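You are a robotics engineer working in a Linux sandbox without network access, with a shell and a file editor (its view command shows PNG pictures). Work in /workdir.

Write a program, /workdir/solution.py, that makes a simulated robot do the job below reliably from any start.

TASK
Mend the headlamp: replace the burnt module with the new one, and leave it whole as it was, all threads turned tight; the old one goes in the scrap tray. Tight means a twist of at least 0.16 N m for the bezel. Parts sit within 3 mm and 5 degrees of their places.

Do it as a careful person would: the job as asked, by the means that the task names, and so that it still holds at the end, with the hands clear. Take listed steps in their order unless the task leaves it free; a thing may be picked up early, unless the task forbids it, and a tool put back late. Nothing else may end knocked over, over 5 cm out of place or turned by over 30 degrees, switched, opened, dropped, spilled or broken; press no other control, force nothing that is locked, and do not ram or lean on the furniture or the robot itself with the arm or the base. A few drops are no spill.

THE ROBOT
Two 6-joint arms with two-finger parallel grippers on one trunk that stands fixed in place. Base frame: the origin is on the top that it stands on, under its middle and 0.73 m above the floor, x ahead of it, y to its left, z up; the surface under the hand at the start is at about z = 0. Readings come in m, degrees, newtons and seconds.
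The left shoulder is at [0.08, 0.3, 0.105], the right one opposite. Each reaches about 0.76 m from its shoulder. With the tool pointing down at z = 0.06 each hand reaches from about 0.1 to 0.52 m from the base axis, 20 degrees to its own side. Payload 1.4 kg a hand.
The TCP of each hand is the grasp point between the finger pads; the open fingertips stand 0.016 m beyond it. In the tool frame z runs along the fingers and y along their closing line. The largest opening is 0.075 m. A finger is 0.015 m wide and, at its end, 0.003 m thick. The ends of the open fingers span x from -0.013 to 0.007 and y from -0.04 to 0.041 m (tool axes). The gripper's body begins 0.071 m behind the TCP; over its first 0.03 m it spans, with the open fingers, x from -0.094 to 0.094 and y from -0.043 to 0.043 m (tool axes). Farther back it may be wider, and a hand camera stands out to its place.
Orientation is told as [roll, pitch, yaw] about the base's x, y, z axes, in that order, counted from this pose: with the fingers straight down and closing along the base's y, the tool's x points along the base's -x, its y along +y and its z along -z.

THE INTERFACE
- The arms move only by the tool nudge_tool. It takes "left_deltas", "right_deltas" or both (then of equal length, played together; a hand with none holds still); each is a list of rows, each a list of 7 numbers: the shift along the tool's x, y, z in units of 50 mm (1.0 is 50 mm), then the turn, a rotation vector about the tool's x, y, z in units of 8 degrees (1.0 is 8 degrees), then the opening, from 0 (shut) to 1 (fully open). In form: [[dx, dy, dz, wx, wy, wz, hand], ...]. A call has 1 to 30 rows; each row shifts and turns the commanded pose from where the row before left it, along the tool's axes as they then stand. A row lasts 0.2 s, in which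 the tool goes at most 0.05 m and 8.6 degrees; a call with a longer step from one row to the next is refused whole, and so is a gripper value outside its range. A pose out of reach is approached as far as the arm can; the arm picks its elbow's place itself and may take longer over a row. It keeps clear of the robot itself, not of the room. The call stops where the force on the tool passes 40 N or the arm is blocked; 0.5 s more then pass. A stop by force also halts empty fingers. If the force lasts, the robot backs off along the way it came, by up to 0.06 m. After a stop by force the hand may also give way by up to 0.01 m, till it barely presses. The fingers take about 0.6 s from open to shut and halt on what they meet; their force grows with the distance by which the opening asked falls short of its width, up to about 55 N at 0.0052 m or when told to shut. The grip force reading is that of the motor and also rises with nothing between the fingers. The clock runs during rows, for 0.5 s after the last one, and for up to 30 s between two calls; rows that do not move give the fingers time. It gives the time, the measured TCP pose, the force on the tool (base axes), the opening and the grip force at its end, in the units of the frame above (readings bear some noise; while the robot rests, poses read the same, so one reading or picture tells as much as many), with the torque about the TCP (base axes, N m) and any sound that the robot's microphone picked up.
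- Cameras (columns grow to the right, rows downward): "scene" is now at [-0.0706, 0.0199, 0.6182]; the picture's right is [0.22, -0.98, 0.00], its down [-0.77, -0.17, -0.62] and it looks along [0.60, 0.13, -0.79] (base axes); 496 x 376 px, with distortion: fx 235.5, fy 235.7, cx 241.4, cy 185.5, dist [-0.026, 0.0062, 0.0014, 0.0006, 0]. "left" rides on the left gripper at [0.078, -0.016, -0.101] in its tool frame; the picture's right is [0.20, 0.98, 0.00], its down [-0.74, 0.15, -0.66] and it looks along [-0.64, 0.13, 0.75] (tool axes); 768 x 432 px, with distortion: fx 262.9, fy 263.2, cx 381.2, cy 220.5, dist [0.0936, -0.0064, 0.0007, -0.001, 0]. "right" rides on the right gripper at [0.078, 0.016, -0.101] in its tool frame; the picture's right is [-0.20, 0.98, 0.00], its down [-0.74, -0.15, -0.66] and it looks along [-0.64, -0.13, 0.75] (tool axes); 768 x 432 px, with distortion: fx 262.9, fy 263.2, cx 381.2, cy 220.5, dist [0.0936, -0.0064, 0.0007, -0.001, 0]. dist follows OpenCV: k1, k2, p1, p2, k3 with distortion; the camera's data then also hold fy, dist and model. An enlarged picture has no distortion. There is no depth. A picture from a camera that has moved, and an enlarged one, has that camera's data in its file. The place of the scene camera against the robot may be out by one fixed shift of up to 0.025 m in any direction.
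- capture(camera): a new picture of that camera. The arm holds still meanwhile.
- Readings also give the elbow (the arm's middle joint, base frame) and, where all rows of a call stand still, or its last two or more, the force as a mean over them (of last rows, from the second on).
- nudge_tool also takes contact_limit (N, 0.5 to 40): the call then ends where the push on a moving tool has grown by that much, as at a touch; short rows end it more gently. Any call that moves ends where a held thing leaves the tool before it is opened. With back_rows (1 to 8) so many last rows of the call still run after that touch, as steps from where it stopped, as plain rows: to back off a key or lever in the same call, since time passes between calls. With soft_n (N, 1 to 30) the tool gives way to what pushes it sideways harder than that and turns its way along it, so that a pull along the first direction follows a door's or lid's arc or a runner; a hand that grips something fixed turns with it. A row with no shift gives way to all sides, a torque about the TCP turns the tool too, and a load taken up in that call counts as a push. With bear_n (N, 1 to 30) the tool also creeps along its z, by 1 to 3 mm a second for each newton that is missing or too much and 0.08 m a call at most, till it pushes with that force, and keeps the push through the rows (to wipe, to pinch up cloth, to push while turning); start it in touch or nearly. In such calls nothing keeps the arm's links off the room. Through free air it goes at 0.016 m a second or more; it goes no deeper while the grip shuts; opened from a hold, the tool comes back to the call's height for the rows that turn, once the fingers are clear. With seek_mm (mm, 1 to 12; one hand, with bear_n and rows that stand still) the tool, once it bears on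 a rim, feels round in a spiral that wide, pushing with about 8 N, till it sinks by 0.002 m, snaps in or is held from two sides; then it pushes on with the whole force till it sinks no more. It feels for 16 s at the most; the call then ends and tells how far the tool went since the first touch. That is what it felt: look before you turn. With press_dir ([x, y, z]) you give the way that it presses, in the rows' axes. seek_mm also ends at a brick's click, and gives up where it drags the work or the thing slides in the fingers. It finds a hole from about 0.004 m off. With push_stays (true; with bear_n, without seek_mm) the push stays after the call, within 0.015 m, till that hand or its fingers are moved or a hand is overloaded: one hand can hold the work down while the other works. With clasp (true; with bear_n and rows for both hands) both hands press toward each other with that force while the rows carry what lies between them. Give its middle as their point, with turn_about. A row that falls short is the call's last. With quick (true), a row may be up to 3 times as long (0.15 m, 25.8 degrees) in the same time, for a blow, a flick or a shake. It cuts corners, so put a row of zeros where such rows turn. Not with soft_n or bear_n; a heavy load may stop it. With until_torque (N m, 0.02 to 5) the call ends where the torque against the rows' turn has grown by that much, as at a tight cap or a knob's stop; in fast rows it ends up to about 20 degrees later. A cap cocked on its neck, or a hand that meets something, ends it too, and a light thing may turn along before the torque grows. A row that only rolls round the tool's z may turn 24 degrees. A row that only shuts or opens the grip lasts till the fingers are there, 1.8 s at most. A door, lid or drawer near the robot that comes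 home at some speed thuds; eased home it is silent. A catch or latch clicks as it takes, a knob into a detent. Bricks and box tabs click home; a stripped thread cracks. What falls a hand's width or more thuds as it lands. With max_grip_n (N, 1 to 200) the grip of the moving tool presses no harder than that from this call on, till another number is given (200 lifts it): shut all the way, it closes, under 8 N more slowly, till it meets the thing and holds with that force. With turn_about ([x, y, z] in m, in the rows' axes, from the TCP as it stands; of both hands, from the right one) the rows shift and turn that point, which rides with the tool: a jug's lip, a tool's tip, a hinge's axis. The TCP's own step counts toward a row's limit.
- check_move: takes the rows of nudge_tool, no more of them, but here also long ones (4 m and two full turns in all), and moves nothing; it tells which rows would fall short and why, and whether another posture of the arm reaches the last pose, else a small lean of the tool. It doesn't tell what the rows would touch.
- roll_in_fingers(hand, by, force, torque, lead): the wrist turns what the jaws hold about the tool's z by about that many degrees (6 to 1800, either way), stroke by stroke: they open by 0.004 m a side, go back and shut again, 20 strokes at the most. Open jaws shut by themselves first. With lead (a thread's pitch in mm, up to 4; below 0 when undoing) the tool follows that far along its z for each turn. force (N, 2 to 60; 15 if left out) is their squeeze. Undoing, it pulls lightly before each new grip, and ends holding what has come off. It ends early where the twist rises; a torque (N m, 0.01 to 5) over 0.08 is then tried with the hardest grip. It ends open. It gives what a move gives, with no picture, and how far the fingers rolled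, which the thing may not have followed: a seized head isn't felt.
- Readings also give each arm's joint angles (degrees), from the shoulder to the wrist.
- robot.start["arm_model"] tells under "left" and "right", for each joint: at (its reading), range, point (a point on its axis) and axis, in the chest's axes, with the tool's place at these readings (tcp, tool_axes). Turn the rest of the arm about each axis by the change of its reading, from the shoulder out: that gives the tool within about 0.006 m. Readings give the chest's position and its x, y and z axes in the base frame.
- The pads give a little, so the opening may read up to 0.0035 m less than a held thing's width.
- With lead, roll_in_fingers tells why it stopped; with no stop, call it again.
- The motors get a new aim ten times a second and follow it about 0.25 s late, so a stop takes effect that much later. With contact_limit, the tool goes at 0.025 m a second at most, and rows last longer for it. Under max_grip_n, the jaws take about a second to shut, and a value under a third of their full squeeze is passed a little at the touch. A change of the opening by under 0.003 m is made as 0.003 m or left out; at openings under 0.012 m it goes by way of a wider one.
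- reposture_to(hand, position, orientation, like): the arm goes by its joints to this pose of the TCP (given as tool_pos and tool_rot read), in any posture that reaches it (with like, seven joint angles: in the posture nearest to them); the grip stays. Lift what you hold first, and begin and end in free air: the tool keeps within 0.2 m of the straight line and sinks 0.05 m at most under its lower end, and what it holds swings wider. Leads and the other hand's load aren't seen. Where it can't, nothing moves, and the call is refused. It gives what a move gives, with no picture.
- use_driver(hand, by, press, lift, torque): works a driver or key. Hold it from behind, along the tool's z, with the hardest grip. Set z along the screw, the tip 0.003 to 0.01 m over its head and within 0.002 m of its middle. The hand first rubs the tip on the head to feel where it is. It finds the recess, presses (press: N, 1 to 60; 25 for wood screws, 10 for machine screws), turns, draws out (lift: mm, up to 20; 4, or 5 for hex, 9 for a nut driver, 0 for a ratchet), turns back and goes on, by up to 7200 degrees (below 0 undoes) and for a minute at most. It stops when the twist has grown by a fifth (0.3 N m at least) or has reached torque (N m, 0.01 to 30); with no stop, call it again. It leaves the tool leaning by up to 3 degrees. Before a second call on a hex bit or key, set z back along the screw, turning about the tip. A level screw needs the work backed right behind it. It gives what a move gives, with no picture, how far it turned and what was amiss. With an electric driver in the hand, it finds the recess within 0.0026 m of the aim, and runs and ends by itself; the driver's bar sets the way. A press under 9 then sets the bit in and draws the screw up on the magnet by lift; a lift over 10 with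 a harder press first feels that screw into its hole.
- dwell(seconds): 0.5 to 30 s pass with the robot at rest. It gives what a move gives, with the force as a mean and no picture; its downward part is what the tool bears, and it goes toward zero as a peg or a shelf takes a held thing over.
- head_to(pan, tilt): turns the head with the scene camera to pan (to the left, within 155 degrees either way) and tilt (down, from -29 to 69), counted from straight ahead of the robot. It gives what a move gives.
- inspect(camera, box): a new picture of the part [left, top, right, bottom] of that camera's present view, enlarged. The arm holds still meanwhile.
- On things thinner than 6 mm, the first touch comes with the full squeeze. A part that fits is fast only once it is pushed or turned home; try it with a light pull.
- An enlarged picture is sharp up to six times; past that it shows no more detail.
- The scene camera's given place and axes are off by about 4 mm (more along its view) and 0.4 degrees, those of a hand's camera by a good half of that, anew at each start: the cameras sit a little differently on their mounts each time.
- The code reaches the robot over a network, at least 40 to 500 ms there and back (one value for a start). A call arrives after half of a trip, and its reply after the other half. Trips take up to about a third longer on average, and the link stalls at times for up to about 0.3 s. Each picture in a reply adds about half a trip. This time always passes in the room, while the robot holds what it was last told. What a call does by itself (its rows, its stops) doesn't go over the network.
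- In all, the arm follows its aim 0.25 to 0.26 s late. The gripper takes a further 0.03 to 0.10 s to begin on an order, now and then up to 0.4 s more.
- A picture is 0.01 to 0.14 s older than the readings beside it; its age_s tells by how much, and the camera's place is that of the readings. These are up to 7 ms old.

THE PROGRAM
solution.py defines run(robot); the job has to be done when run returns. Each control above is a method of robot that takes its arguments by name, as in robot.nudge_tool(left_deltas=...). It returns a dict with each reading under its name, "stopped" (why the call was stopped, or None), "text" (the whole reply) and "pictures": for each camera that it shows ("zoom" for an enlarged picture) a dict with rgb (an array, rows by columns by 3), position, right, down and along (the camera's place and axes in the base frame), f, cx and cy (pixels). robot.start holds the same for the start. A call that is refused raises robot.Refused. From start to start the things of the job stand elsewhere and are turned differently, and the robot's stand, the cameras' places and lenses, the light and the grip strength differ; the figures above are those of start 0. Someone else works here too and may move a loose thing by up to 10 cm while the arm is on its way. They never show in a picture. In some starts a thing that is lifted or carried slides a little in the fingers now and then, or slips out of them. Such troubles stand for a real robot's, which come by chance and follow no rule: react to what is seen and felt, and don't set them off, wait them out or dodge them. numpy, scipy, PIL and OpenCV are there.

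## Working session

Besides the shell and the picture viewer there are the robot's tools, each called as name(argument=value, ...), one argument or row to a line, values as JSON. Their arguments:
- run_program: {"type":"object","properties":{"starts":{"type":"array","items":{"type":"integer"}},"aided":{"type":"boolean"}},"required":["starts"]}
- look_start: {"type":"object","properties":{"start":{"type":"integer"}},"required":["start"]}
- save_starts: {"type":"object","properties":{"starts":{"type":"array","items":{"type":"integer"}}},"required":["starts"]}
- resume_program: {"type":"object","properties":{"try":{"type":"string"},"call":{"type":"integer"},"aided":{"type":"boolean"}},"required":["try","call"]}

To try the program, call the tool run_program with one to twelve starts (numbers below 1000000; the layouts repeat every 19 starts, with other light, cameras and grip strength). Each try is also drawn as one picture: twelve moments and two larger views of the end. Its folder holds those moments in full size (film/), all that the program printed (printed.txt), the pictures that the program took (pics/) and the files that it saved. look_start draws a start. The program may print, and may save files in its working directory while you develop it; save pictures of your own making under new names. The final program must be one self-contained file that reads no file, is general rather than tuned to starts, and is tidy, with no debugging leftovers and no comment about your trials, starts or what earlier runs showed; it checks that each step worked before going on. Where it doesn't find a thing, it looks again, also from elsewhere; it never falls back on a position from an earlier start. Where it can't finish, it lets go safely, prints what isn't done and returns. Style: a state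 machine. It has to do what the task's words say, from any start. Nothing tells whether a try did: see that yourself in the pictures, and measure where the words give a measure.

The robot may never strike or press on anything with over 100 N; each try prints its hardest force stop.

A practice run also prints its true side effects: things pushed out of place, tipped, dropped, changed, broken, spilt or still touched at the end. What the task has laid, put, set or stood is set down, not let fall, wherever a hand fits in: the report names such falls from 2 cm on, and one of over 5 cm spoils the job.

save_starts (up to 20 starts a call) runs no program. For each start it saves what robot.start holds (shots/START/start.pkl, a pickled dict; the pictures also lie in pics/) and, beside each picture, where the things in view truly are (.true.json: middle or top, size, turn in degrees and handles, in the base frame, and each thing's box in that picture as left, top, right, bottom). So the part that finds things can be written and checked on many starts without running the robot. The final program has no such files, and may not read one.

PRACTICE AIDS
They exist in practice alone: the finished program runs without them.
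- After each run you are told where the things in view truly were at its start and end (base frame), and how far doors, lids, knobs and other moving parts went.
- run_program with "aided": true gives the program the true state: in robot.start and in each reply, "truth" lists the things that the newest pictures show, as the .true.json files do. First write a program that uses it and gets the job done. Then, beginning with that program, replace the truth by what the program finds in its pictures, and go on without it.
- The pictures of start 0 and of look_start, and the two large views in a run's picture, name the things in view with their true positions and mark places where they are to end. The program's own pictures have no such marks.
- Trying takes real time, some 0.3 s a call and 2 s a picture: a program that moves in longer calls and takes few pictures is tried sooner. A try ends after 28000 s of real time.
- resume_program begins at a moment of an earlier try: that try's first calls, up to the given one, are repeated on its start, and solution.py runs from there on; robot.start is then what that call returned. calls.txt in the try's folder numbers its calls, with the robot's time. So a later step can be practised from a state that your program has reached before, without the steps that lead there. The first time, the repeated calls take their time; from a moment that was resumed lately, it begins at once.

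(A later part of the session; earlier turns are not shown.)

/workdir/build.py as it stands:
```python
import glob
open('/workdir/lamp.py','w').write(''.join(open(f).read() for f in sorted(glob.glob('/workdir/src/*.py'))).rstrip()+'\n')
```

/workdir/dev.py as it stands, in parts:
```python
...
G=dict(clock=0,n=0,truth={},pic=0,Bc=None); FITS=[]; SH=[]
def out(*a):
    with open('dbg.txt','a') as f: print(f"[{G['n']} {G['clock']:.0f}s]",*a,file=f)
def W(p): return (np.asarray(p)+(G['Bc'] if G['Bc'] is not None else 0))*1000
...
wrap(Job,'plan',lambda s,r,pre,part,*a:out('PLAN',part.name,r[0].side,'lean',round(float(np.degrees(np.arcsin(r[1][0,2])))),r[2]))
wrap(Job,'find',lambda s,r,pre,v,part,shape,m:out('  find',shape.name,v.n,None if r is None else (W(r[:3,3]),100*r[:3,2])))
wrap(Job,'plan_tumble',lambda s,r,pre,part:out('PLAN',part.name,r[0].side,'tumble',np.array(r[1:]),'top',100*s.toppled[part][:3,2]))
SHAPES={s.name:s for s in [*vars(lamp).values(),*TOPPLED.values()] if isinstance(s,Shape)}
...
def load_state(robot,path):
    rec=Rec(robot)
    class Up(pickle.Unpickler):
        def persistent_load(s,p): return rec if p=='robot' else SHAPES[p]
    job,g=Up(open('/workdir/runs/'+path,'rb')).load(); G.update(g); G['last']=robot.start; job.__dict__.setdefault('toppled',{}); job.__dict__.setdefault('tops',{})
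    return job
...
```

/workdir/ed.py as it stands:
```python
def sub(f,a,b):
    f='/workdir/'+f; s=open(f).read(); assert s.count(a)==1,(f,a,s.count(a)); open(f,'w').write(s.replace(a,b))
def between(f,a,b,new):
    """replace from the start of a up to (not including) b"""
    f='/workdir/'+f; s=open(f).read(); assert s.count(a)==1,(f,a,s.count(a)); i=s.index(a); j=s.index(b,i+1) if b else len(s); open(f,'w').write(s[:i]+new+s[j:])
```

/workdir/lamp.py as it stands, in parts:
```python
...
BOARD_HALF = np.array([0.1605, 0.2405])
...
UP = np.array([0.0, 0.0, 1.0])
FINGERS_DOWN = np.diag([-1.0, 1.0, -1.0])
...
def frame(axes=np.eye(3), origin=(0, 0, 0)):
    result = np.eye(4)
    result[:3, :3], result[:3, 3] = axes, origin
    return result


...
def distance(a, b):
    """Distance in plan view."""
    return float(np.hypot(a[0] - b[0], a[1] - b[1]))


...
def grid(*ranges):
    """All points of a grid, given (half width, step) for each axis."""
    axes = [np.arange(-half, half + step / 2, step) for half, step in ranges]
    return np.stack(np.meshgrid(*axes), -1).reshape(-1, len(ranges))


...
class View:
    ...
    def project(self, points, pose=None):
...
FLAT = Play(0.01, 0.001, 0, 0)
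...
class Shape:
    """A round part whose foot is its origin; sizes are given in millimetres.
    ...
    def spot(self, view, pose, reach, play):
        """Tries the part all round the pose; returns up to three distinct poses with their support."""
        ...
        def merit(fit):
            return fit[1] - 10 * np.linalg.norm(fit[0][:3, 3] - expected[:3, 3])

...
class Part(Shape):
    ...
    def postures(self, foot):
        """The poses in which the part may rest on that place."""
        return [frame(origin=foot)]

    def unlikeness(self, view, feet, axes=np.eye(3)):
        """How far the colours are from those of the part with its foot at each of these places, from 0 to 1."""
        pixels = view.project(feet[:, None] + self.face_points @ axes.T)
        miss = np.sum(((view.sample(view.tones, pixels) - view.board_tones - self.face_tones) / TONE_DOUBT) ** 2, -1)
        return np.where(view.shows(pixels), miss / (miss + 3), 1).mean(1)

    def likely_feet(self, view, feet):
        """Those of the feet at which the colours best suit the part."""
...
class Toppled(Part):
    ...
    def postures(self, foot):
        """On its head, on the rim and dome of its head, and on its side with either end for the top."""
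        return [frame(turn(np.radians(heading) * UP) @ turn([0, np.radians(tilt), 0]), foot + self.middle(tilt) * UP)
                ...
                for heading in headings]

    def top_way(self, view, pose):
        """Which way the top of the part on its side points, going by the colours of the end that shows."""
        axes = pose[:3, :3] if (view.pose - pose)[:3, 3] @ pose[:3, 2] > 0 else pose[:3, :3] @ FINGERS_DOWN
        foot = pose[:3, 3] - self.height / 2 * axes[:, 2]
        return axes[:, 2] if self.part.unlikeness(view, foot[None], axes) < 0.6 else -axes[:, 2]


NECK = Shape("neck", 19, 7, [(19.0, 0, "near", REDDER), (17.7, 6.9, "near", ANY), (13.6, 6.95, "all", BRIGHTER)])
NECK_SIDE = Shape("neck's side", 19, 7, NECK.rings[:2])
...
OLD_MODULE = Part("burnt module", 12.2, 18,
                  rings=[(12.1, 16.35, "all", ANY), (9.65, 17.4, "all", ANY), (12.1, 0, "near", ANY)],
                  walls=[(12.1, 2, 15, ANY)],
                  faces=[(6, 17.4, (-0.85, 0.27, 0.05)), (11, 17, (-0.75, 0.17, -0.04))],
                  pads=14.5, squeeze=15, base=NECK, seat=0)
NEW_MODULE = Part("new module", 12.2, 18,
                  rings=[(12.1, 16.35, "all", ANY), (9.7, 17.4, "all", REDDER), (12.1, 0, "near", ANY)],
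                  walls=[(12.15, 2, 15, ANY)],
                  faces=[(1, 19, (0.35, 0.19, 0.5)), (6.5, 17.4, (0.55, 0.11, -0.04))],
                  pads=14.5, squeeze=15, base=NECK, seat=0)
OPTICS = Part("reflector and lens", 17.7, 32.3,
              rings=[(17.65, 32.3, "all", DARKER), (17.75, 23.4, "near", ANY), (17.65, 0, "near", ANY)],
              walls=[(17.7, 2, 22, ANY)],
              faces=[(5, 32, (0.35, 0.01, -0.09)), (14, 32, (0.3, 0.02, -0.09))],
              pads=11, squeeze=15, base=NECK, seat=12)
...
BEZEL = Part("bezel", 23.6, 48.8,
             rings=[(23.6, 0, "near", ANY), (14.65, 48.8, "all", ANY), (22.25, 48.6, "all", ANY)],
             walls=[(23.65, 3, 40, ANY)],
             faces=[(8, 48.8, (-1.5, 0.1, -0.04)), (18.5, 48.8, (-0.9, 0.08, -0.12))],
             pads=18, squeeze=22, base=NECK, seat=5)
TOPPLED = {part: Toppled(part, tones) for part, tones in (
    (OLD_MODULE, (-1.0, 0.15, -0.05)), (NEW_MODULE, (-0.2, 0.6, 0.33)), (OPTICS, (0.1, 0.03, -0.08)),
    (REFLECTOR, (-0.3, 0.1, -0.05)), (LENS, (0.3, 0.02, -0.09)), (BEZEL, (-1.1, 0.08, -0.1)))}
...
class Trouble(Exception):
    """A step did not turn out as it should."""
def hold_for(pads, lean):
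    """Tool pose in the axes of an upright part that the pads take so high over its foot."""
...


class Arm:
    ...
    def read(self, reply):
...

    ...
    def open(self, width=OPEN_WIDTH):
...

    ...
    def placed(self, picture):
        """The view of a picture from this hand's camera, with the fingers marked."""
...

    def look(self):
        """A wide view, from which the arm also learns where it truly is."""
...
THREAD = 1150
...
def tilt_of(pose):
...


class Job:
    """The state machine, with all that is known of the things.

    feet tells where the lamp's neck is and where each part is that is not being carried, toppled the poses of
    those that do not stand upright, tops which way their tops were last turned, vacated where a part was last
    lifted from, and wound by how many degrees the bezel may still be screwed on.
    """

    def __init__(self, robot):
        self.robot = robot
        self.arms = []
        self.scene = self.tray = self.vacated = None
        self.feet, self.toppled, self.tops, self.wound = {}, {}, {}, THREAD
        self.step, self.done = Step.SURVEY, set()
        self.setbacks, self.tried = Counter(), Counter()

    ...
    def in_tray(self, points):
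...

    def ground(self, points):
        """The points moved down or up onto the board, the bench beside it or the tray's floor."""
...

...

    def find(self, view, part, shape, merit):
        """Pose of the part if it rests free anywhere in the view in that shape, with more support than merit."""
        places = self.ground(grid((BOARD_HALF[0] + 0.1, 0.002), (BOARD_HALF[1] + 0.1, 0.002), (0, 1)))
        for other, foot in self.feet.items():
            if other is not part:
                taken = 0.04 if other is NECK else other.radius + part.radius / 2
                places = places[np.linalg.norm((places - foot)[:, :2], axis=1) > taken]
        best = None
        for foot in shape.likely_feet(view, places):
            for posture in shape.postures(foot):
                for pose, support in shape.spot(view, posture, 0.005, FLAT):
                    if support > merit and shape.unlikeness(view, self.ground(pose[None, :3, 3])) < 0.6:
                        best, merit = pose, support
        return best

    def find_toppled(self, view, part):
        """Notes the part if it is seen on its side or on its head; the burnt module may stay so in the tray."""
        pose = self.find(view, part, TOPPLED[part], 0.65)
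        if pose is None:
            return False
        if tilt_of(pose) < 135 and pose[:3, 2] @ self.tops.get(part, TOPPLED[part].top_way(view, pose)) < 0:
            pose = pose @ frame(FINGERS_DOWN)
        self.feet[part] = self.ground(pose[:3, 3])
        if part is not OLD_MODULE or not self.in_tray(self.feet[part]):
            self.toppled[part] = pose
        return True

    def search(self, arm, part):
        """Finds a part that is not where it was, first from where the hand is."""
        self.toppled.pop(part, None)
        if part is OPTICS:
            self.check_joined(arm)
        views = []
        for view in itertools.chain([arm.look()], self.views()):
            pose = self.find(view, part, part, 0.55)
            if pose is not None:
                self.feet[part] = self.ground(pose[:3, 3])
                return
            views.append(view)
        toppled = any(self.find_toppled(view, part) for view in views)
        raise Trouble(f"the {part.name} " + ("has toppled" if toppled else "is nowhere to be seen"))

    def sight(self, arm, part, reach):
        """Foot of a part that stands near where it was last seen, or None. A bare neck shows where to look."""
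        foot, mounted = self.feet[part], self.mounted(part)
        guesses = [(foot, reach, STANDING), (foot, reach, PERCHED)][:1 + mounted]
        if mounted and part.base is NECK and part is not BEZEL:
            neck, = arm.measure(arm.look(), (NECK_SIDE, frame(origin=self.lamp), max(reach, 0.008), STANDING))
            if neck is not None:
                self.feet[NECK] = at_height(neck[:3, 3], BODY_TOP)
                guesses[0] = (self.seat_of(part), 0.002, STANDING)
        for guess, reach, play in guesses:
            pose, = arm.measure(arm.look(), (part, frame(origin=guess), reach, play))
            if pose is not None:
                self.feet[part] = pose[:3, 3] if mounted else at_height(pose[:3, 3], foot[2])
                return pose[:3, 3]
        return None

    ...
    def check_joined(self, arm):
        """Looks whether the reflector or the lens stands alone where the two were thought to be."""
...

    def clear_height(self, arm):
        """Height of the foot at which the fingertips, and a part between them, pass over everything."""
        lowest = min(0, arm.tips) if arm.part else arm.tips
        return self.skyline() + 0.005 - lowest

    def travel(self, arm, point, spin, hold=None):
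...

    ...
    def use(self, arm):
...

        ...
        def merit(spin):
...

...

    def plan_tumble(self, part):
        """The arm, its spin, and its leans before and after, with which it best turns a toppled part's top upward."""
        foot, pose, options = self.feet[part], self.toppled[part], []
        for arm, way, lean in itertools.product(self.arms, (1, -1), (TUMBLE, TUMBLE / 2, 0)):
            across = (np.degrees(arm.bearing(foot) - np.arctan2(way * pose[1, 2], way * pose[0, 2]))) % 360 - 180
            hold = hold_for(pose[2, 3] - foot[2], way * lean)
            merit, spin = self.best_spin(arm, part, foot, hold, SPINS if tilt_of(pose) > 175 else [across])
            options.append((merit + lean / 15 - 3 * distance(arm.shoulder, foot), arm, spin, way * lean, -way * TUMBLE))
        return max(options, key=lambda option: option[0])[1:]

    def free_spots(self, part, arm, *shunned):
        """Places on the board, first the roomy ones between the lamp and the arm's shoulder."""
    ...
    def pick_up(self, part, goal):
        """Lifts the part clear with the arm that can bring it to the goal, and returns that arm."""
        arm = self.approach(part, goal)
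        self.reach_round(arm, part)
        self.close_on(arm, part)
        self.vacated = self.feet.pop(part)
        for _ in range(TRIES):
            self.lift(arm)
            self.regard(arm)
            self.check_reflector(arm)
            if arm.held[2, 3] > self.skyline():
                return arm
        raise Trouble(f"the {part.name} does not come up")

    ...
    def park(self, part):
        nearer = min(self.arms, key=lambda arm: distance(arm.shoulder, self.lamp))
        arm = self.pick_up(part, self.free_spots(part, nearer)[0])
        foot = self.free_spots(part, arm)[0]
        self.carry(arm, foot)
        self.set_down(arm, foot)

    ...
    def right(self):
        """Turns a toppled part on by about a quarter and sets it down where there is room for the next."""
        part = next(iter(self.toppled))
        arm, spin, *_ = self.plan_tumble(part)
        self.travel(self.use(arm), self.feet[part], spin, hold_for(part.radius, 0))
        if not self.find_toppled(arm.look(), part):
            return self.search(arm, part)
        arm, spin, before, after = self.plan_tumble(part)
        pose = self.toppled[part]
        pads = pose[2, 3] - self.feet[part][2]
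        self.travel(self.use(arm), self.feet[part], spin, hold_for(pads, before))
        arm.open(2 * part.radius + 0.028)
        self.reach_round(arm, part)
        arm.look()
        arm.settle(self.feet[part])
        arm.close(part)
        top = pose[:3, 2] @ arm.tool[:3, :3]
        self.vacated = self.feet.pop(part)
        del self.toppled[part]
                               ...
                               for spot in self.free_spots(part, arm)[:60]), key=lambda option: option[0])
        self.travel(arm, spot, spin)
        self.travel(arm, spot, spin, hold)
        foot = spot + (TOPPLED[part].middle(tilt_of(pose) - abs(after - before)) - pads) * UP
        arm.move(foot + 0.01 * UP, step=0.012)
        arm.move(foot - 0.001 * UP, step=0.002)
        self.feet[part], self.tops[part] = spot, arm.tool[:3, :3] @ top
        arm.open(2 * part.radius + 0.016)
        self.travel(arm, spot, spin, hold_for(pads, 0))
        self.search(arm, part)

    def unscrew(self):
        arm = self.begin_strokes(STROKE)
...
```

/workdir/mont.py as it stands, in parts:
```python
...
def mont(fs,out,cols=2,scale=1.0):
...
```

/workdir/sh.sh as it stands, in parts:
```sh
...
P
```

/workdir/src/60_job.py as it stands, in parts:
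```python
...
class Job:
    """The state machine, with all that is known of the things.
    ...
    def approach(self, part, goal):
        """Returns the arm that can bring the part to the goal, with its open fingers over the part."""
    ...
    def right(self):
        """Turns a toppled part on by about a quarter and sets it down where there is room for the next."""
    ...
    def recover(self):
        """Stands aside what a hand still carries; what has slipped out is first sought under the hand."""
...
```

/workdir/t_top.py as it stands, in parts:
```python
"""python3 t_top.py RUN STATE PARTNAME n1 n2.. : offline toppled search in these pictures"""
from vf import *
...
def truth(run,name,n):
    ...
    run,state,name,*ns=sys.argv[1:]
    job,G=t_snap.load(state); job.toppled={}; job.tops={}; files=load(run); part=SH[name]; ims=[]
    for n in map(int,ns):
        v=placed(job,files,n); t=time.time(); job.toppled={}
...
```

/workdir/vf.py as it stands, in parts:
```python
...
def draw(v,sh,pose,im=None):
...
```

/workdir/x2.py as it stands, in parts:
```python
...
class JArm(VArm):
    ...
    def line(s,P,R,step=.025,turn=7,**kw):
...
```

View /workdir/pics/m.png

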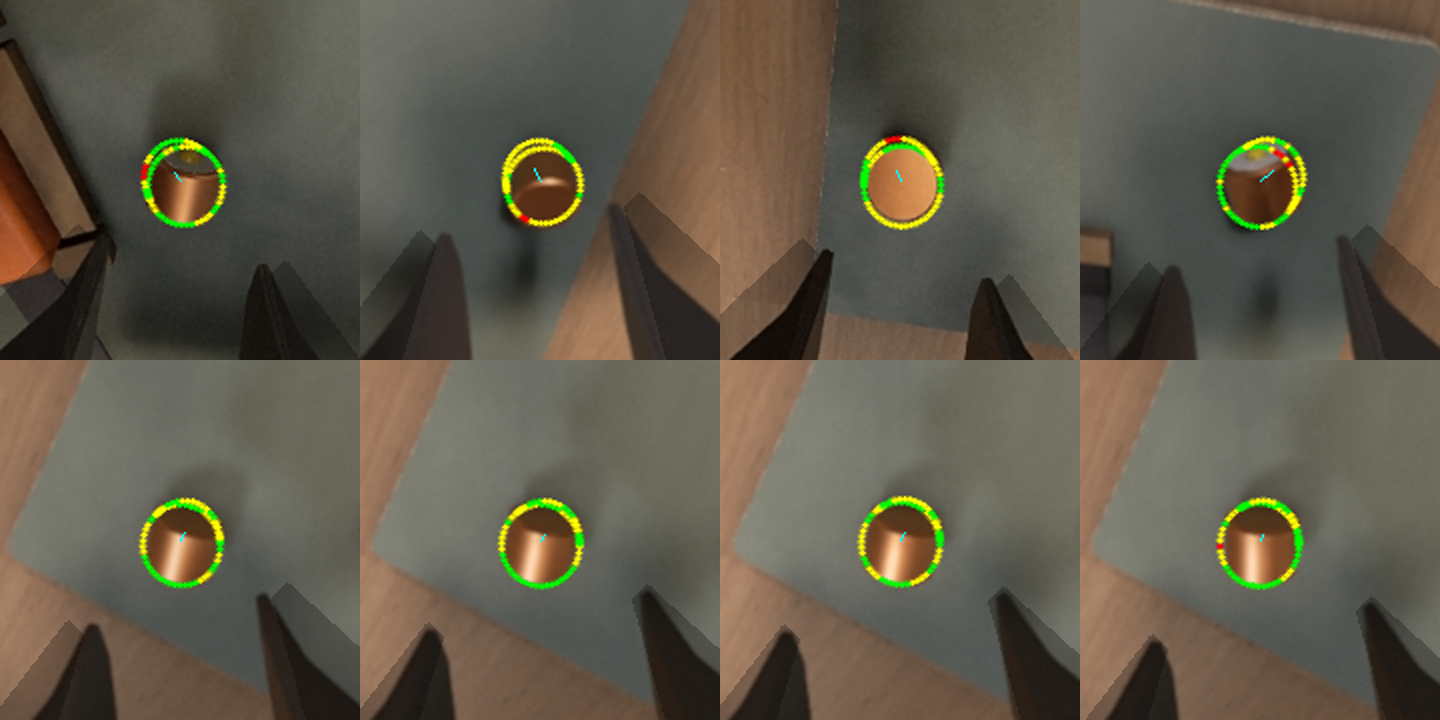

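View /workdir/pics/m2.png

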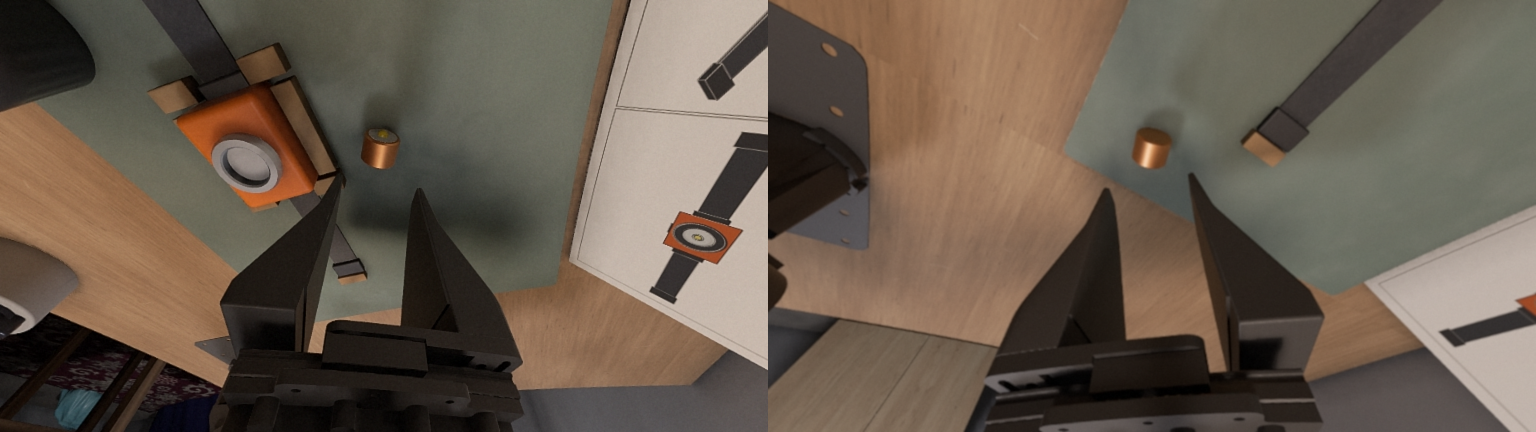

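```bash
cd /workdir && cat > /tmp/e3.py <<'E'
from ed import *
P='src/40_parts.py'; J='src/60_job.py'
between(P,'    def top_way(self, view, pose):','NECK = Shape(','''    def judge(self, views, foot):
        """The pose near the foot that suits all views, or None; from one alone, side and head can look alike."""
        trials = [[(self.spot(view, posture, 0.008, FLAT) or [(posture, 0)])[0] for view in views]
                  for posture in self.postures(foot)]
        poses, supports = zip(*max(trials, key=lambda spots: sum(support for _, support in spots)))
        return np.average(poses, 0, supports) if np.mean(supports) > 0.5 else None

    def top_way(self, views, pose):
        """Which way the top of the part on its side points, going by the colours of the end that shows best."""
        view, axes = max(itertools.product(views, (pose[:3, :3], pose[:3, :3] @ FINGERS_DOWN)),
                         key=lambda pair: (pair[0].pose - pose)[:3, 3] @ pair[1][:, 2])
        foot = pose[:3, 3] - self.height / 2 * axes[:, 2]
        return axes[:, 2] if self.part.unlikeness(view, foot[None], axes) < 0.6 else -axes[:, 2]


''')
sub(J,'''toppled the poses of
    those that do not stand upright, tops which way their tops were last turned,''','''toppled which of
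    them do not stand upright, tops which way their tops were last turned,''')
sub(J,'self.feet, self.toppled, self.tops, self.wound = {}, {}, {}, THREAD','self.feet, self.toppled, self.tops, self.wound = {}, set(), {}, THREAD')
between(J,'    def find(self, view, part, shape, merit):','    def sight(','''    def find(self, view, part, shape, merit):
        """Whether the part rests free anywhere in the view in that shape, with more support than merit."""
        places = self.ground(grid((BOARD_HALF[0] + 0.1, 0.002), (BOARD_HALF[1] + 0.1, 0.002), (0, 1)))
        for other, foot in self.feet.items():
            if other is not part:
                taken = 0.04 if other is NECK else other.radius + part.radius / 2
                places = places[np.linalg.norm((places - foot)[:, :2], axis=1) > taken]
        found = False
        for foot in shape.likely_feet(view, places):
            for posture in shape.postures(foot):
                for pose, support in shape.spot(view, posture, 0.005, FLAT):
                    if support > merit and shape.unlikeness(view, self.ground(pose[None, :3, 3])) < 0.6:
                        self.feet[part], merit, found = self.ground(pose[:3, 3]), support, True
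        return found

    def search(self, arm, part):
        """Finds a part that is not where it was, first from where the hand is."""
        self.toppled.discard(part)
        if part is OPTICS:
            self.check_joined(arm)
        views = []
        for view in itertools.chain([arm.look()], self.views()):
            if self.find(view, part, part, 0.55):
                return
            views.append(view)
        if not any(self.find(view, part, TOPPLED[part], 0.65) for view in views):
            raise Trouble(f"the {part.name} is nowhere to be seen")
        if part is not OLD_MODULE or not self.in_tray(self.feet[part]):
            self.toppled.add(part)
        raise Trouble(f"the {part.name} has toppled")

    def study(self, part):
        """Pose of a toppled part, with z toward its top, from a look round it."""
        arm, shape, views = self.use(self.nearer(self.feet[part])), TOPPLED[part], []
        for spin in (-80, 0, 80):
            self.travel(arm, self.feet[part], spin, hold_for(part.radius, 0))
            views.append(arm.look())
        pose = shape.judge(views, self.feet[part])
        if pose is None:
            self.search(arm, part)
            raise Trouble(f"the {part.name} does not lie where it was seen")
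        self.feet[part] = self.ground(pose[:3, 3])
        reverse = tilt_of(pose) < 135 and pose[:3, 2] @ self.tops.get(part, shape.top_way(views, pose)) < 0
        return pose @ frame(FINGERS_DOWN) if reverse else pose

''')
sub(J,'''    def clear_height(self, arm):''','''    def nearer(self, point):
        return min(self.arms, key=lambda arm: distance(arm.shoulder, point))

    def clear_height(self, arm):''')
sub(J,'''        nearer = min(self.arms, key=lambda arm: distance(arm.shoulder, self.lamp))
        arm = self.pick_up(part, self.free_spots(part, nearer)[0])''','''        arm = self.pick_up(part, self.free_spots(part, self.nearer(self.lamp))[0])''')
sub(J,'def plan_tumble(self, part):','def plan_tumble(self, part, pose):')
sub(J,'foot, pose, options = self.feet[part], self.toppled[part], []','foot, options = self.feet[part], []')
between(J,'        arm, spin, *_ = self.plan_tumble(part)','        self.travel(self.use(arm), self.feet[part], spin, hold_for(pads, before))','''        pose = self.study(part)
        arm, spin, before, after = self.plan_tumble(part, pose)
        pads = pose[2, 3] - self.feet[part][2]
''')
sub(J,'''        self.vacated = self.feet.pop(part)
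        del self.toppled[part]
''','''        self.vacated = self.feet.pop(part)
        self.toppled.remove(part)
''')
sub(J,'''        self.travel(arm, spot, spin, hold_for(pads, 0))
        self.search(arm, part)
''','''        self.travel(arm, spot, spin, hold_for(pads, 0))
        if self.sight(arm, part, 0.018) is None:
            self.search(arm, part)
''')
sub('dev.py',"lambda s,r,pre,v,part,shape,m:out('  find',shape.name,v.n,None if r is None else (W(r[:3,3]),100*r[:3,2]))","lambda s,r,pre,v,part,shape,m:out('  find',shape.name,v.n,('array',W(s.feet[part])) if r else None)")
sub('dev.py',"lambda s,r,pre,part:out('PLAN',part.name,r[0].side,'tumble',np.array(r[1:]),'top',100*s.toppled[part][:3,2])","lambda s,r,pre,part,p:out('PLAN',part.name,r[0].side,'tumble',np.array(r[1:]),'top',100*p[:3,2],'at',W(p[:3,3]))")
sub('dev.py',"job.__dict__.setdefault('toppled',{})","job.toppled=set(job.__dict__.get('toppled',()))")
between('t_top.py',"    for n in map(int,ns):",None,'''    for group in ns:
        group=list(map(int,group.split(','))); vs=[placed(job,files,n) for n in group]; t=time.time(); job.feet.pop(part,None)
        ups=[job.find(v,part,part,.55) for v in vs]; tops=[job.find(v,part,TOPPLED[part],.65) for v in vs]
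        tr=truth(run,name,group[0]); foot=job.feet.get(part) if any(tops) else job.ground(np.array([float(x) for x in tr[1:].split(']')[0].split()])/1000-G['Bc'])
        p=TOPPLED[part].judge(vs,foot)
        print(group,'up',ups,'top',tops,None if p is None else ((p[:3,3]+G['Bc'])*1000,p[:3,2]*100,TOPPLED[part].top_way(vs,p)*100),'%.1fs'%(time.time()-t),'| true',tr)
        for v in vs:
            q=frame(origin=foot) if p is None else p
            im=np.uint8(v.rgb).copy() if p is None else draw(v,TOPPLED[part],p); c=v.project(q[:3,3]).astype(int); cv2.line(im,tuple(c),tuple(v.project(q[:3,3]+q[:3,2]*.02).astype(int)),(0,255,255),1)
            im=np.pad(im,((90,90),(90,90),(0,0)))[c[1]:c[1]+180,c[0]:c[0]+180]; ims.append(cv2.resize(im,None,fx=1.4,fy=1.4,interpolation=cv2.INTER_CUBIC))
    if ims: mont(ims,'pics/m.png',6)
''')
sub('t_top.py',"job.toppled={}; job.tops={};","job.toppled=set(); job.tops={};")
E
PYTHONPATH=. python3 /tmp/e3.py && python3 build.py && awk 'length>120' lamp.py; python3 t_top.py 035_start227 035_start227/state_212_RIGHT.pkl "new module" 197,215 234,252 271,288;  python3 t_top.py 034_start227 035_start227/state_212_RIGHT.pkl "new module" 197,215 232,251 269,287
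```

```text
[197, 215] up [False, False] top [True, True] (array([395.5,  27.0,  24.2]), array([50.0, 86.6,  0.0]), array([-50.0, -86.6,  -0.0])) 1.0s | true [396.0  28.0   8.0] tilt 90 yaw 150.0
[234, 252] up [False, False] top [True, True] (array([ 232.5, -115.5,   24.3]), array([ 21.9, -21.9, -95.1]), array([ 21.9, -21.9, -95.1])) 0.9s | true [ 232.0 -115.0    8.0] tilt 162 yaw -122.0
[271, 288] up [False, False] top [True, True] (array([ 253.5, -147.5,   24.2]), array([-34.2,  94.0,   0.0]), array([ 34.2, -94.0,  -0.0])) 0.9s | true [ 254.0 -148.0    7.0] tilt 90 yaw -160.0
[197, 215] up [False, False] top [True, True] (array([396.0,  27.0,  24.2]), array([50.0, 86.6,  0.0]), array([50.0, 86.6,  0.0])) 0.9s | true [396.0  28.0   8.0] tilt 90 yaw 150.0
[232, 251] up [False, False] top [True, True] (array([ 236.0, -119.5,   24.3]), array([ 21.9, -21.9, -95.1]), array([ 21.9, -21.9, -95.1])) 0.9s | true [ 235.0 -117.0    8.0] tilt 162 yaw -122.0
[269, 287] up [False, False] top [True, True] (array([ 245.6, -119.5,   24.3]), array([  0.0,  30.9, -95.1]), array([  0.0,  30.9, -95.1])) 1.0s | true [ 245.0 -120.0    8.0] tilt 162 yaw -4.0
```

```bash
cd /workdir && cat > /tmp/e4.py <<'E'
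from ed import *
P='src/40_parts.py'
between(P,'    def top_way(self, views, pose):','NECK = Shape(','''    def top_way(self, views, pose):
        """Which way the top of the part on its side points: the end that shows best is the top or like the wall."""
        view, axes = max(itertools.product(views, (pose[:3, :3], pose[:3, :3] @ FINGERS_DOWN)),
                         key=lambda pair: (pair[0].pose - pose)[:3, 3] @ pair[1][:, 2])
        end = pose[None, :3, 3] + self.height / 2 * axes[:, 2]
        as_top = self.part.unlikeness(view, end - self.height * axes[:, 2], axes)
        as_wall = self.unlikeness(view, end - self.radius * axes[:, 2], axes)
        print(as_top*100,as_wall*100)
        return axes[:, 2] * np.sign(as_wall - as_top)


''')
E
PYTHONPATH=. python3 /tmp/e4.py && python3 build.py; python3 t_top.py 035_start227 035_start227/state_212_RIGHT.pkl "new module" 197,215 271,288 273,288 280,288;  python3 t_top.py 034_start227 035_start227/state_212_RIGHT.pkl "new module" 197,215 197,201 197,208; sed -i '/print(as_top/d' src/40_parts.py; python3 build.py
```

```text
[76.5] [85.9]
[197, 215] up [False, False] top [True, True] (array([395.5,  27.0,  24.2]), array([50.0, 86.6,  0.0]), array([50.0, 86.6,  0.0])) 1.1s | true [396.0  28.0   8.0] tilt 90 yaw 150.0
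[89.3] [46.3]
[271, 288] up [False, False] top [True, True] (array([ 253.5, -147.5,   24.2]), array([-34.2,  94.0,   0.0]), array([ 34.2, -94.0,  -0.0])) 1.0s | true [ 254.0 -148.0    7.0] tilt 90 yaw -160.0
[79.0] [26.8]
[273, 288] up [False, False] top [True, True] (array([ 252.0, -147.5,   24.3]), array([ 21.9, -21.9, -95.1]), array([ 21.9, -21.9, -95.1])) 1.0s | true [ 254.0 -148.0    7.0] tilt 90 yaw -160.0
[89.2] [43.1]
[197, 215] up [False, False] top [True, True] (array([396.0,  27.0,  24.2]), array([50.0, 86.6,  0.0]), array([50.0, 86.6,  0.0])) 0.9s | true [396.0  28.0   8.0] tilt 90 yaw 150.0
[81.1] [48.2]
[197, 201] up [False, False] top [True, True] (array([392.4,  29.1,  24.3]), array([ 30.9,   0.0, -95.1]), array([ 30.9,  -0.0, -95.1])) 1.0s | true [396.0  28.0   8.0] tilt 90 yaw 150.0
[87.7] [32.2]
[197, 208] up [False, False] top [True, True] (array([395.0,  26.5,  24.2]), array([50.0, 86.6,  0.0]), array([50.0, 86.6,  0.0])) 1.0s | true [396.0  28.0   8.0] tilt 90 yaw 150.0Traceback (most recent call last):
  File "/workdir/t_top.py", line 21, in <module>
    group=list(map(int,group.split(','))); vs=[placed(job,files,n) for n in group]; t=time.time(); job.feet.pop(part,None)
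                                               ~~~~~~^^^^^^^^^^^^^
  File "/workdir/t_top.py", line 5, in placed
    p=pic(files[n]); v=View(p); side=os.path.basename(files[n]).split('_')[1].split('.')[0]
          ~~~~~^^^
KeyError: 280
```

```bash
cd /workdir && sed -i 's/for spin in (-80, 0, 80):/for spin in (-90, -30, 30, 90):/' src/60_job.py && python3 build.py && cat > exp.py <<'E'
from dev import *
def stand_up(job,part,first=None,rounds=6):
    for i in range(rounds):
        try:
            if i==0 and first: first()
            elif part in job.toppled: job.right()
            elif part not in job.feet: out('GONE',part.name); return False
            else: job.search(job.nearer(job.feet[part]),part)
            if part not in job.toppled: out('STANDS',part.name); return True
        except Trouble as t:
            job.recover()
            if 'nowhere' in str(t): return False
def topple(job,part,forget=False):
    real=Job.study; job.toppled.clear()
    def fake(s,p): Job.study=real; return frame(FINGERS_DOWN,job.feet[part]+part.height/2*UP)
    def first():
        job.approach(part,job.feet[part])
        job.toppled.add(part); Job.study=fake
        try: job.right()
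        finally:
            if forget: job.tops.clear()
    out('######## TOPPLE',part.name); return stand_up(job,part,first)
def s227(job):
    stand_up(job,NEW_MODULE,lambda:job.search(job.arms[0],NEW_MODULE))
    topple(job,BEZEL); topple(job,OPTICS)
SCRIPTS={286:('032_start227/state_196_FIT_NEW.pkl',s227)}
E
```

```text
(no output)
```

resume_program(
  try="032_start227",
  call=196,
  aided=true,
)

```text
start 227: the program ran to its end; ended at 643 s after 202 calls; force stops 0; side effects: none; picture: runs/036_start227/film.png
truly, at the start (base frame, m): new module middle [0.394, 0.005, 0.023], turned 124.0 degrees; lens middle [0.32, 0.05, 0.08], turned -90.0 degrees; bezel middle [0.32, 0.05, 0.067], turned -90.0 degrees; scrap tray top [0.415, 0.235, 0.016], turned -90.0 degrees; scrap tray middle [0.415, 0.235, 0.022], turned -90.0 degrees; headlamp board middle [0.365, 0.05, 0.012], turned -90.0 degrees; headlamp body middle [0.319, 0.05, 0.031], turned -90.0 degrees; headlamp leaflet middle [0.633, 0.05, 0.133], turned -90.0 degrees
truly, at the end (base frame, m): new module middle [0.238, -0.12, 0.023], turned -10.0 degrees; reflector middle [0.395, 0.129, 0.024], turned -72.0 degrees; lens middle [0.235, 0.185, 0.02], turned 0.0 degrees; bezel middle [0.238, 0.27, 0.036], turned -135.0 degrees; headlamp body middle [0.319, 0.05, 0.031], turned -89.0 degrees; scrap tray middle [0.415, 0.235, 0.022], turned -90.0 degrees; headlamp board middle [0.365, 0.05, 0.012], turned -90.0 degrees; headlamp leaflet middle [0.633, 0.05, 0.133], turned -90.0 degrees
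```

```bash
cd /workdir && ./sh.sh 036_start227 196 | grep -E "TRUTH|TROUBLE|PLAN|find .*array|####|STANDS|GONE|close|NOTE" | cut -c1-150 | awk '/TRUTH/{k=$4 $5; sub(/.*tilt/,"",$0); if(last[k]==$1)next; last[k]=$1; print "   ",k,"tilt",$0; next}{print}' | head -100
```

```text
[212 316s] find toppled new module 197 ('array', array([395.5, 26.5, 12.0]))
[212 316s] !!!! TROUBLE the new module has toppled
[222 335s] PLAN new module left tumble [-84.2 0.0 33.0] top [ 21.9 21.9 -95.1] at [395.0 28.2 24.3]
    newmodule tilt  90 yaw 149.0
[231 353s] !!!! TROUBLE the fingers did not close on the new module
[243 366s] PLAN new module left tumble [-84.2 0.0 33.0] top [ 21.9 21.9 -95.1] at [393.5 29.1 24.3]
[251 383s] close l foot [390.8 29.0 10.2] tilt 0.4 spin -84 err [-2.6 -0.2 -1.8] F [1.9, -1.7, 0.5] tw -0.02 w 0.023 14.7
    newmodule tilt  58 yaw -52.0
    newmodule tilt  90 yaw -33.0
[278 434s] find toppled new module 263 ('array', array([233.5, 59.5, 12.0]))
[278 434s] !!!! TROUBLE the new module has toppled
[288 453s] PLAN new module right tumble [ 6.2 33.0 -33.0] top [-50.0 -86.6 -0.0] at [233.7 61.3 24.2]
[296 473s] close r foot [232.2 58.8 6.8] tilt 0.6 spin 6 err [-1.5 -2.2 -5.2] F [-0.4, 0.1, -0.5] tw 0.0 w 0.023 15.6
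    newmodule tilt  91 yaw -31.0
    newmodule tilt  90 yaw 25.0
    newmodule tilt  25 yaw -6.0
    newmodule tilt  0 yaw -10.0
[308 491s] STANDS new module
[308 491s] ######## TOPPLE bezel
[308 491s] PLAN bezel left lean 0 0
[313 501s] PLAN bezel left tumble [ 0 33 -33] top [ 0.0 0.0 -100.0] at [240.0 132.4 36.4]
[320 513s] close l foot [237.2 133.1 9.6] tilt 0.1 spin 0 err [-2.8 0.6 -2.4] F [-0.8, 0.5, -0.4] tw -0.02 w 0.0456 22.3
    bezel[240.0 tilt  1 yaw 67.0
    bezel[238.0 tilt  1 yaw 67.0
    bezel[247.0 tilt  65 yaw 80.0
    bezel[244.0 tilt  66 yaw 81.0
    bezel[251.0 tilt  90 yaw 146.0
[347 560s] find toppled bezel 340 ('array', array([249.5, 262.5, 12.0]))
[347 560s] !!!! TROUBLE the bezel has toppled
[356 579s] PLAN bezel left tumble [-69.4 33.0 -33.0] top [-50.0 -86.6 -0.0] at [249.8 263.0 35.6]
    bezel[249.0 tilt  90 yaw 151.0
[363 594s] close l foot [248.0 262.5 11.8] tilt 0.2 spin -69 err [-1.6 -0.4 -0.1] F [1.1, -1.1, 0.9] tw -0.04 w 0.0454 22.1
    bezel[248.0 tilt  90 yaw 151.0
    bezel[241.0 tilt  90 yaw 148.0
    bezel[244.0 tilt  155 yaw -137.0
    bezel[242.0 tilt  156 yaw -137.0
    bezel[241.0 tilt  156 yaw -137.0
    bezel[248.0 tilt  180 yaw -135.0
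[374 608s] find bezel 374 ('array', array([248.5, 262.5, 12.0]))
[374 608s] STANDS bezel
[374 608s] ######## TOPPLE reflector and lens
[374 608s] PLAN reflector and lens left lean 0 0
[378 613s] PLAN reflector and lens left tumble [ 0 33 -33] top [ 0.0 0.0 -100.0] at [396.8 127.7 28.1]
[385 626s] close l foot [396.0 128.6 11.8] tilt 0.2 spin 0 err [-0.7 0.8 -0.1] F [-0.4, -0.1, 0.4] tw -0.01 w 0.0339 15.6
    lens[240.0 tilt  1 yaw 4.0
    lens[251.0 tilt  65 yaw -21.0
    bezel[246.0 tilt  180 yaw -136.0
    lens[250.0 tilt  65 yaw -21.0
    bezel[245.0 tilt  180 yaw -136.0
    bezel[239.0 tilt  180 yaw -135.0
    bezel[238.0 tilt  180 yaw -135.0
[398 641s] !!!! TROUBLE the lens has come off the reflector
[398 641s] GONE reflector and lens
```

```bash
cd /workdir && for f in runs/0{21,22,24,29,32}_*/dbg.txt; do python3 - $f <<'E'
import sys,re
f=sys.argv[1]; L=open(f).read().split('\n'); step=None
for i,l in enumerate(L):
    if '=====' in l: step=l.split()[-1]
    if 'TROUBLE' in l and any(k in l for k in('left the fingers','not seen under','shifted','come off','not come up')):
        nm='bezel' if 'bezel' in l else 'new module' if 'new' in l else 'burnt' if 'burnt' in l else 'reflector'
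        b=[x for x in L[:i] if 'TRUTH '+nm in x][-2:]; a=[x for x in L[i:i+60] if 'TRUTH '+nm in x][:1]
        print(f.split('/')[1],step,l.split('TROUBLE')[1][:42],[re.sub(r' +',' ',x.split(nm)[1].split('yaw')[0].replace('module','')) for x in b+a])
E
done
```

```text
032_start218 FIT_OPTICS  the reflector is not seen under the lens [' [ 346.0 -182.0 12.0] tilt 0 ', ' [ 346.0 -182.0 73.0] tilt 0 ', ' [ 346.0 -182.0 99.0] tilt 0 ']
032_start218 FIT_OPTICS  the reflector is not seen under the lens [' [ 344.0 -259.0 74.0] tilt 0 ', ' [ 344.0 -259.0 75.0] tilt 0 ', ' [ 343.0 -258.0 100.0] tilt 0 ']
032_start218 FIT_OPTICS  the reflector is not seen under the lens [' [ 345.0 -183.0 12.0] tilt 0 ', ' [ 345.0 -183.0 75.0] tilt 0 ', ' [ 343.0 -184.0 100.0] tilt 0 ']
032_start218 FIT_OPTICS  the reflector is not seen under the lens [' [ 343.0 -262.0 12.0] tilt 0 ', ' [ 344.0 -261.0 74.0] tilt 0 ', ' [ 344.0 -261.0 99.0] tilt 1 ']
032_start226 FIT_OPTICS  the reflector is not seen under the lens [' [ 393.0 -119.0 12.0] tilt 0 ', ' [ 394.0 -119.0 74.0] tilt 0 ', ' [ 393.0 -119.0 101.0] tilt 0 ']
032_start226 FIT_OPTICS  the reflector and lens has shifted in the [' [ 237.0 -163.0 12.0] tilt 0 ', ' [ 231.0 -161.0 12.0] tilt 0 ']
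032_start226 RECOVER  the lens has come off the reflector [' [ 237.0 -163.0 12.0] tilt 0 ', ' [ 231.0 -161.0 12.0] tilt 0 ']
032_start226 FIT_OPTICS  the reflector is not seen under the lens [' [ 231.0 -161.0 12.0] tilt 0 ', ' [ 231.0 -162.0 12.0] tilt 0 ']
032_start226 RECOVER  the lens has come off the reflector [' [ 231.0 -161.0 12.0] tilt 0 ', ' [ 231.0 -162.0 12.0] tilt 0 ']
```

View /workdir/runs/036_start227/film.png

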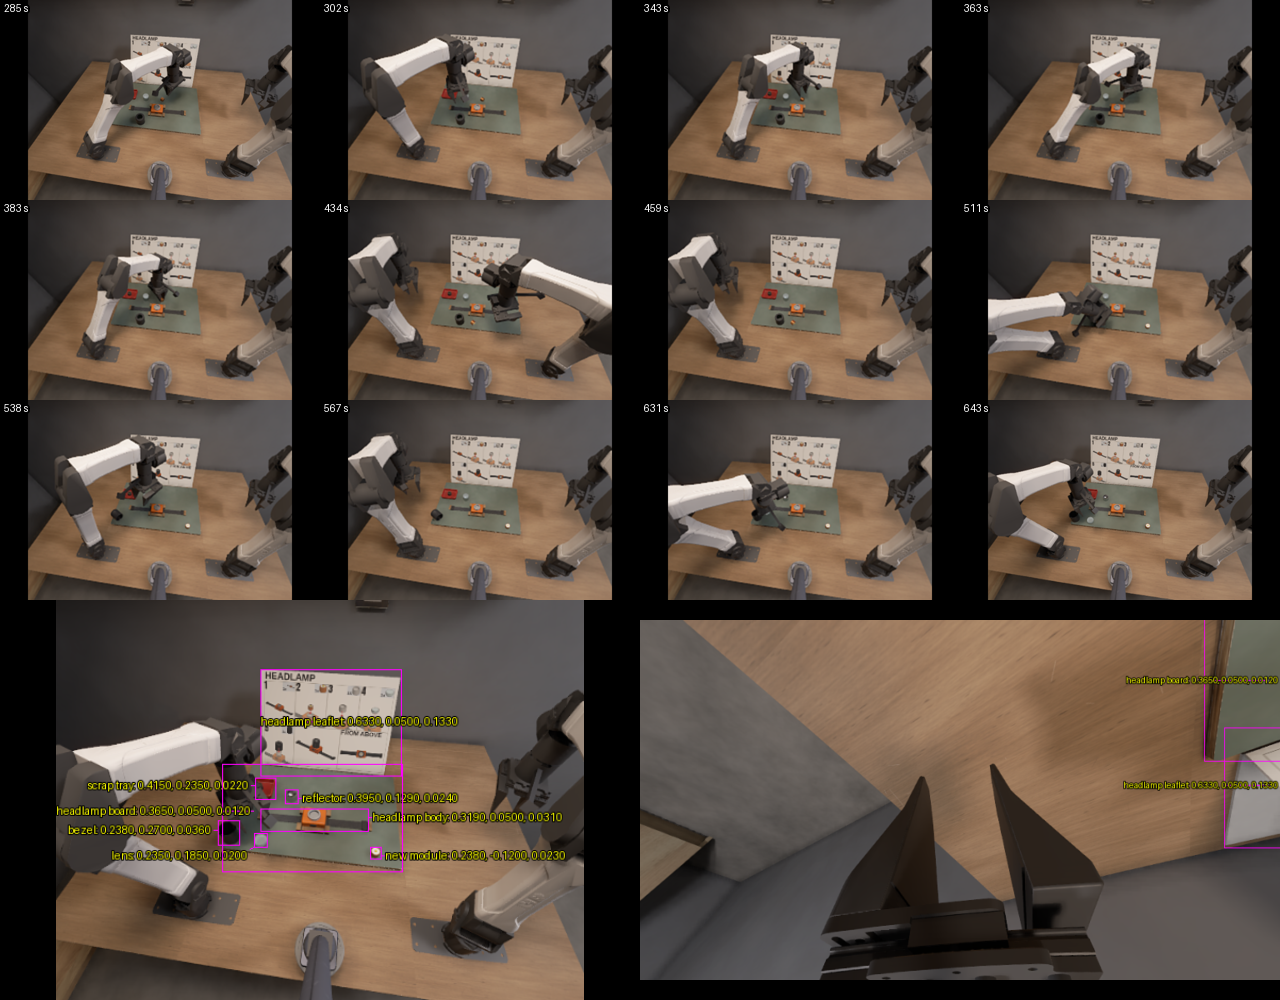

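```bash
cd /workdir && ls runs | sed 's/_.*//' | uniq -c | tr '\n' ' '; echo; grep -h TROUBLE runs/0{21,22,24,29,32}_*/dbg.txt | sed 's/.*TROUBLE//' | cut -c1-60 | sort | uniq -c | sort -rn | head -30; grep -l "TRUTH.*tilt \([4-9][0-9]\|1[0-9][0-9]\) " runs/0{21,22,24,29,32}_*/dbg.txt
```

```text
      1 002       1 003       2 004       1 005       1 006       2 007       1 008       1 009       1 010       1 011       1 012       1 014       1 015       1 016       1 017       1 018       1 019       1 020       6 021      12 022       1 023      12 024       1 025       1 026       1 027       3 028      12 029       1 030       1 031      12 032      12 033       1 034       1 035       1 036 
      8  the left arm cannot reach
      8  the fingers did not close on the burnt module
      6  the reflector is not seen under the lens
      6  the reflector and lens is not where it was seen
      6  the new module is not between the fingers
      5  the left arm stopped (stopped in row 8 (left hand): the hel
      5  the bezel is nowhere to be seen
      4  the bezel does not go onto its seat
      3  the reflector and lens is nowhere to be seen
      3  the new module is nowhere to be seen
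      3  the bezel is not between the fingers
      2  the reflector and lens does not stand where it was put
      2  the reflector and lens does not sit right
      2  the new module does not go onto its seat
      2  the lens has come off the reflector
      2  the burnt module does not stand where it was put
      1  the reflector and lens has shifted in the fingers
      1  the reflector and lens does not go onto its seat
      1  the left arm stopped (stopped in row 4 (left hand): the hel
      1  the left arm stopped (stopped in row 2 (left hand): the hel
      1  the left arm stopped (stopped in row 1 (left hand): the hel
      1  the lamp does not stay behind
runs/022_start18/dbg.txt
runs/029_start213/dbg.txt
runs/032_start227/dbg.txt
```

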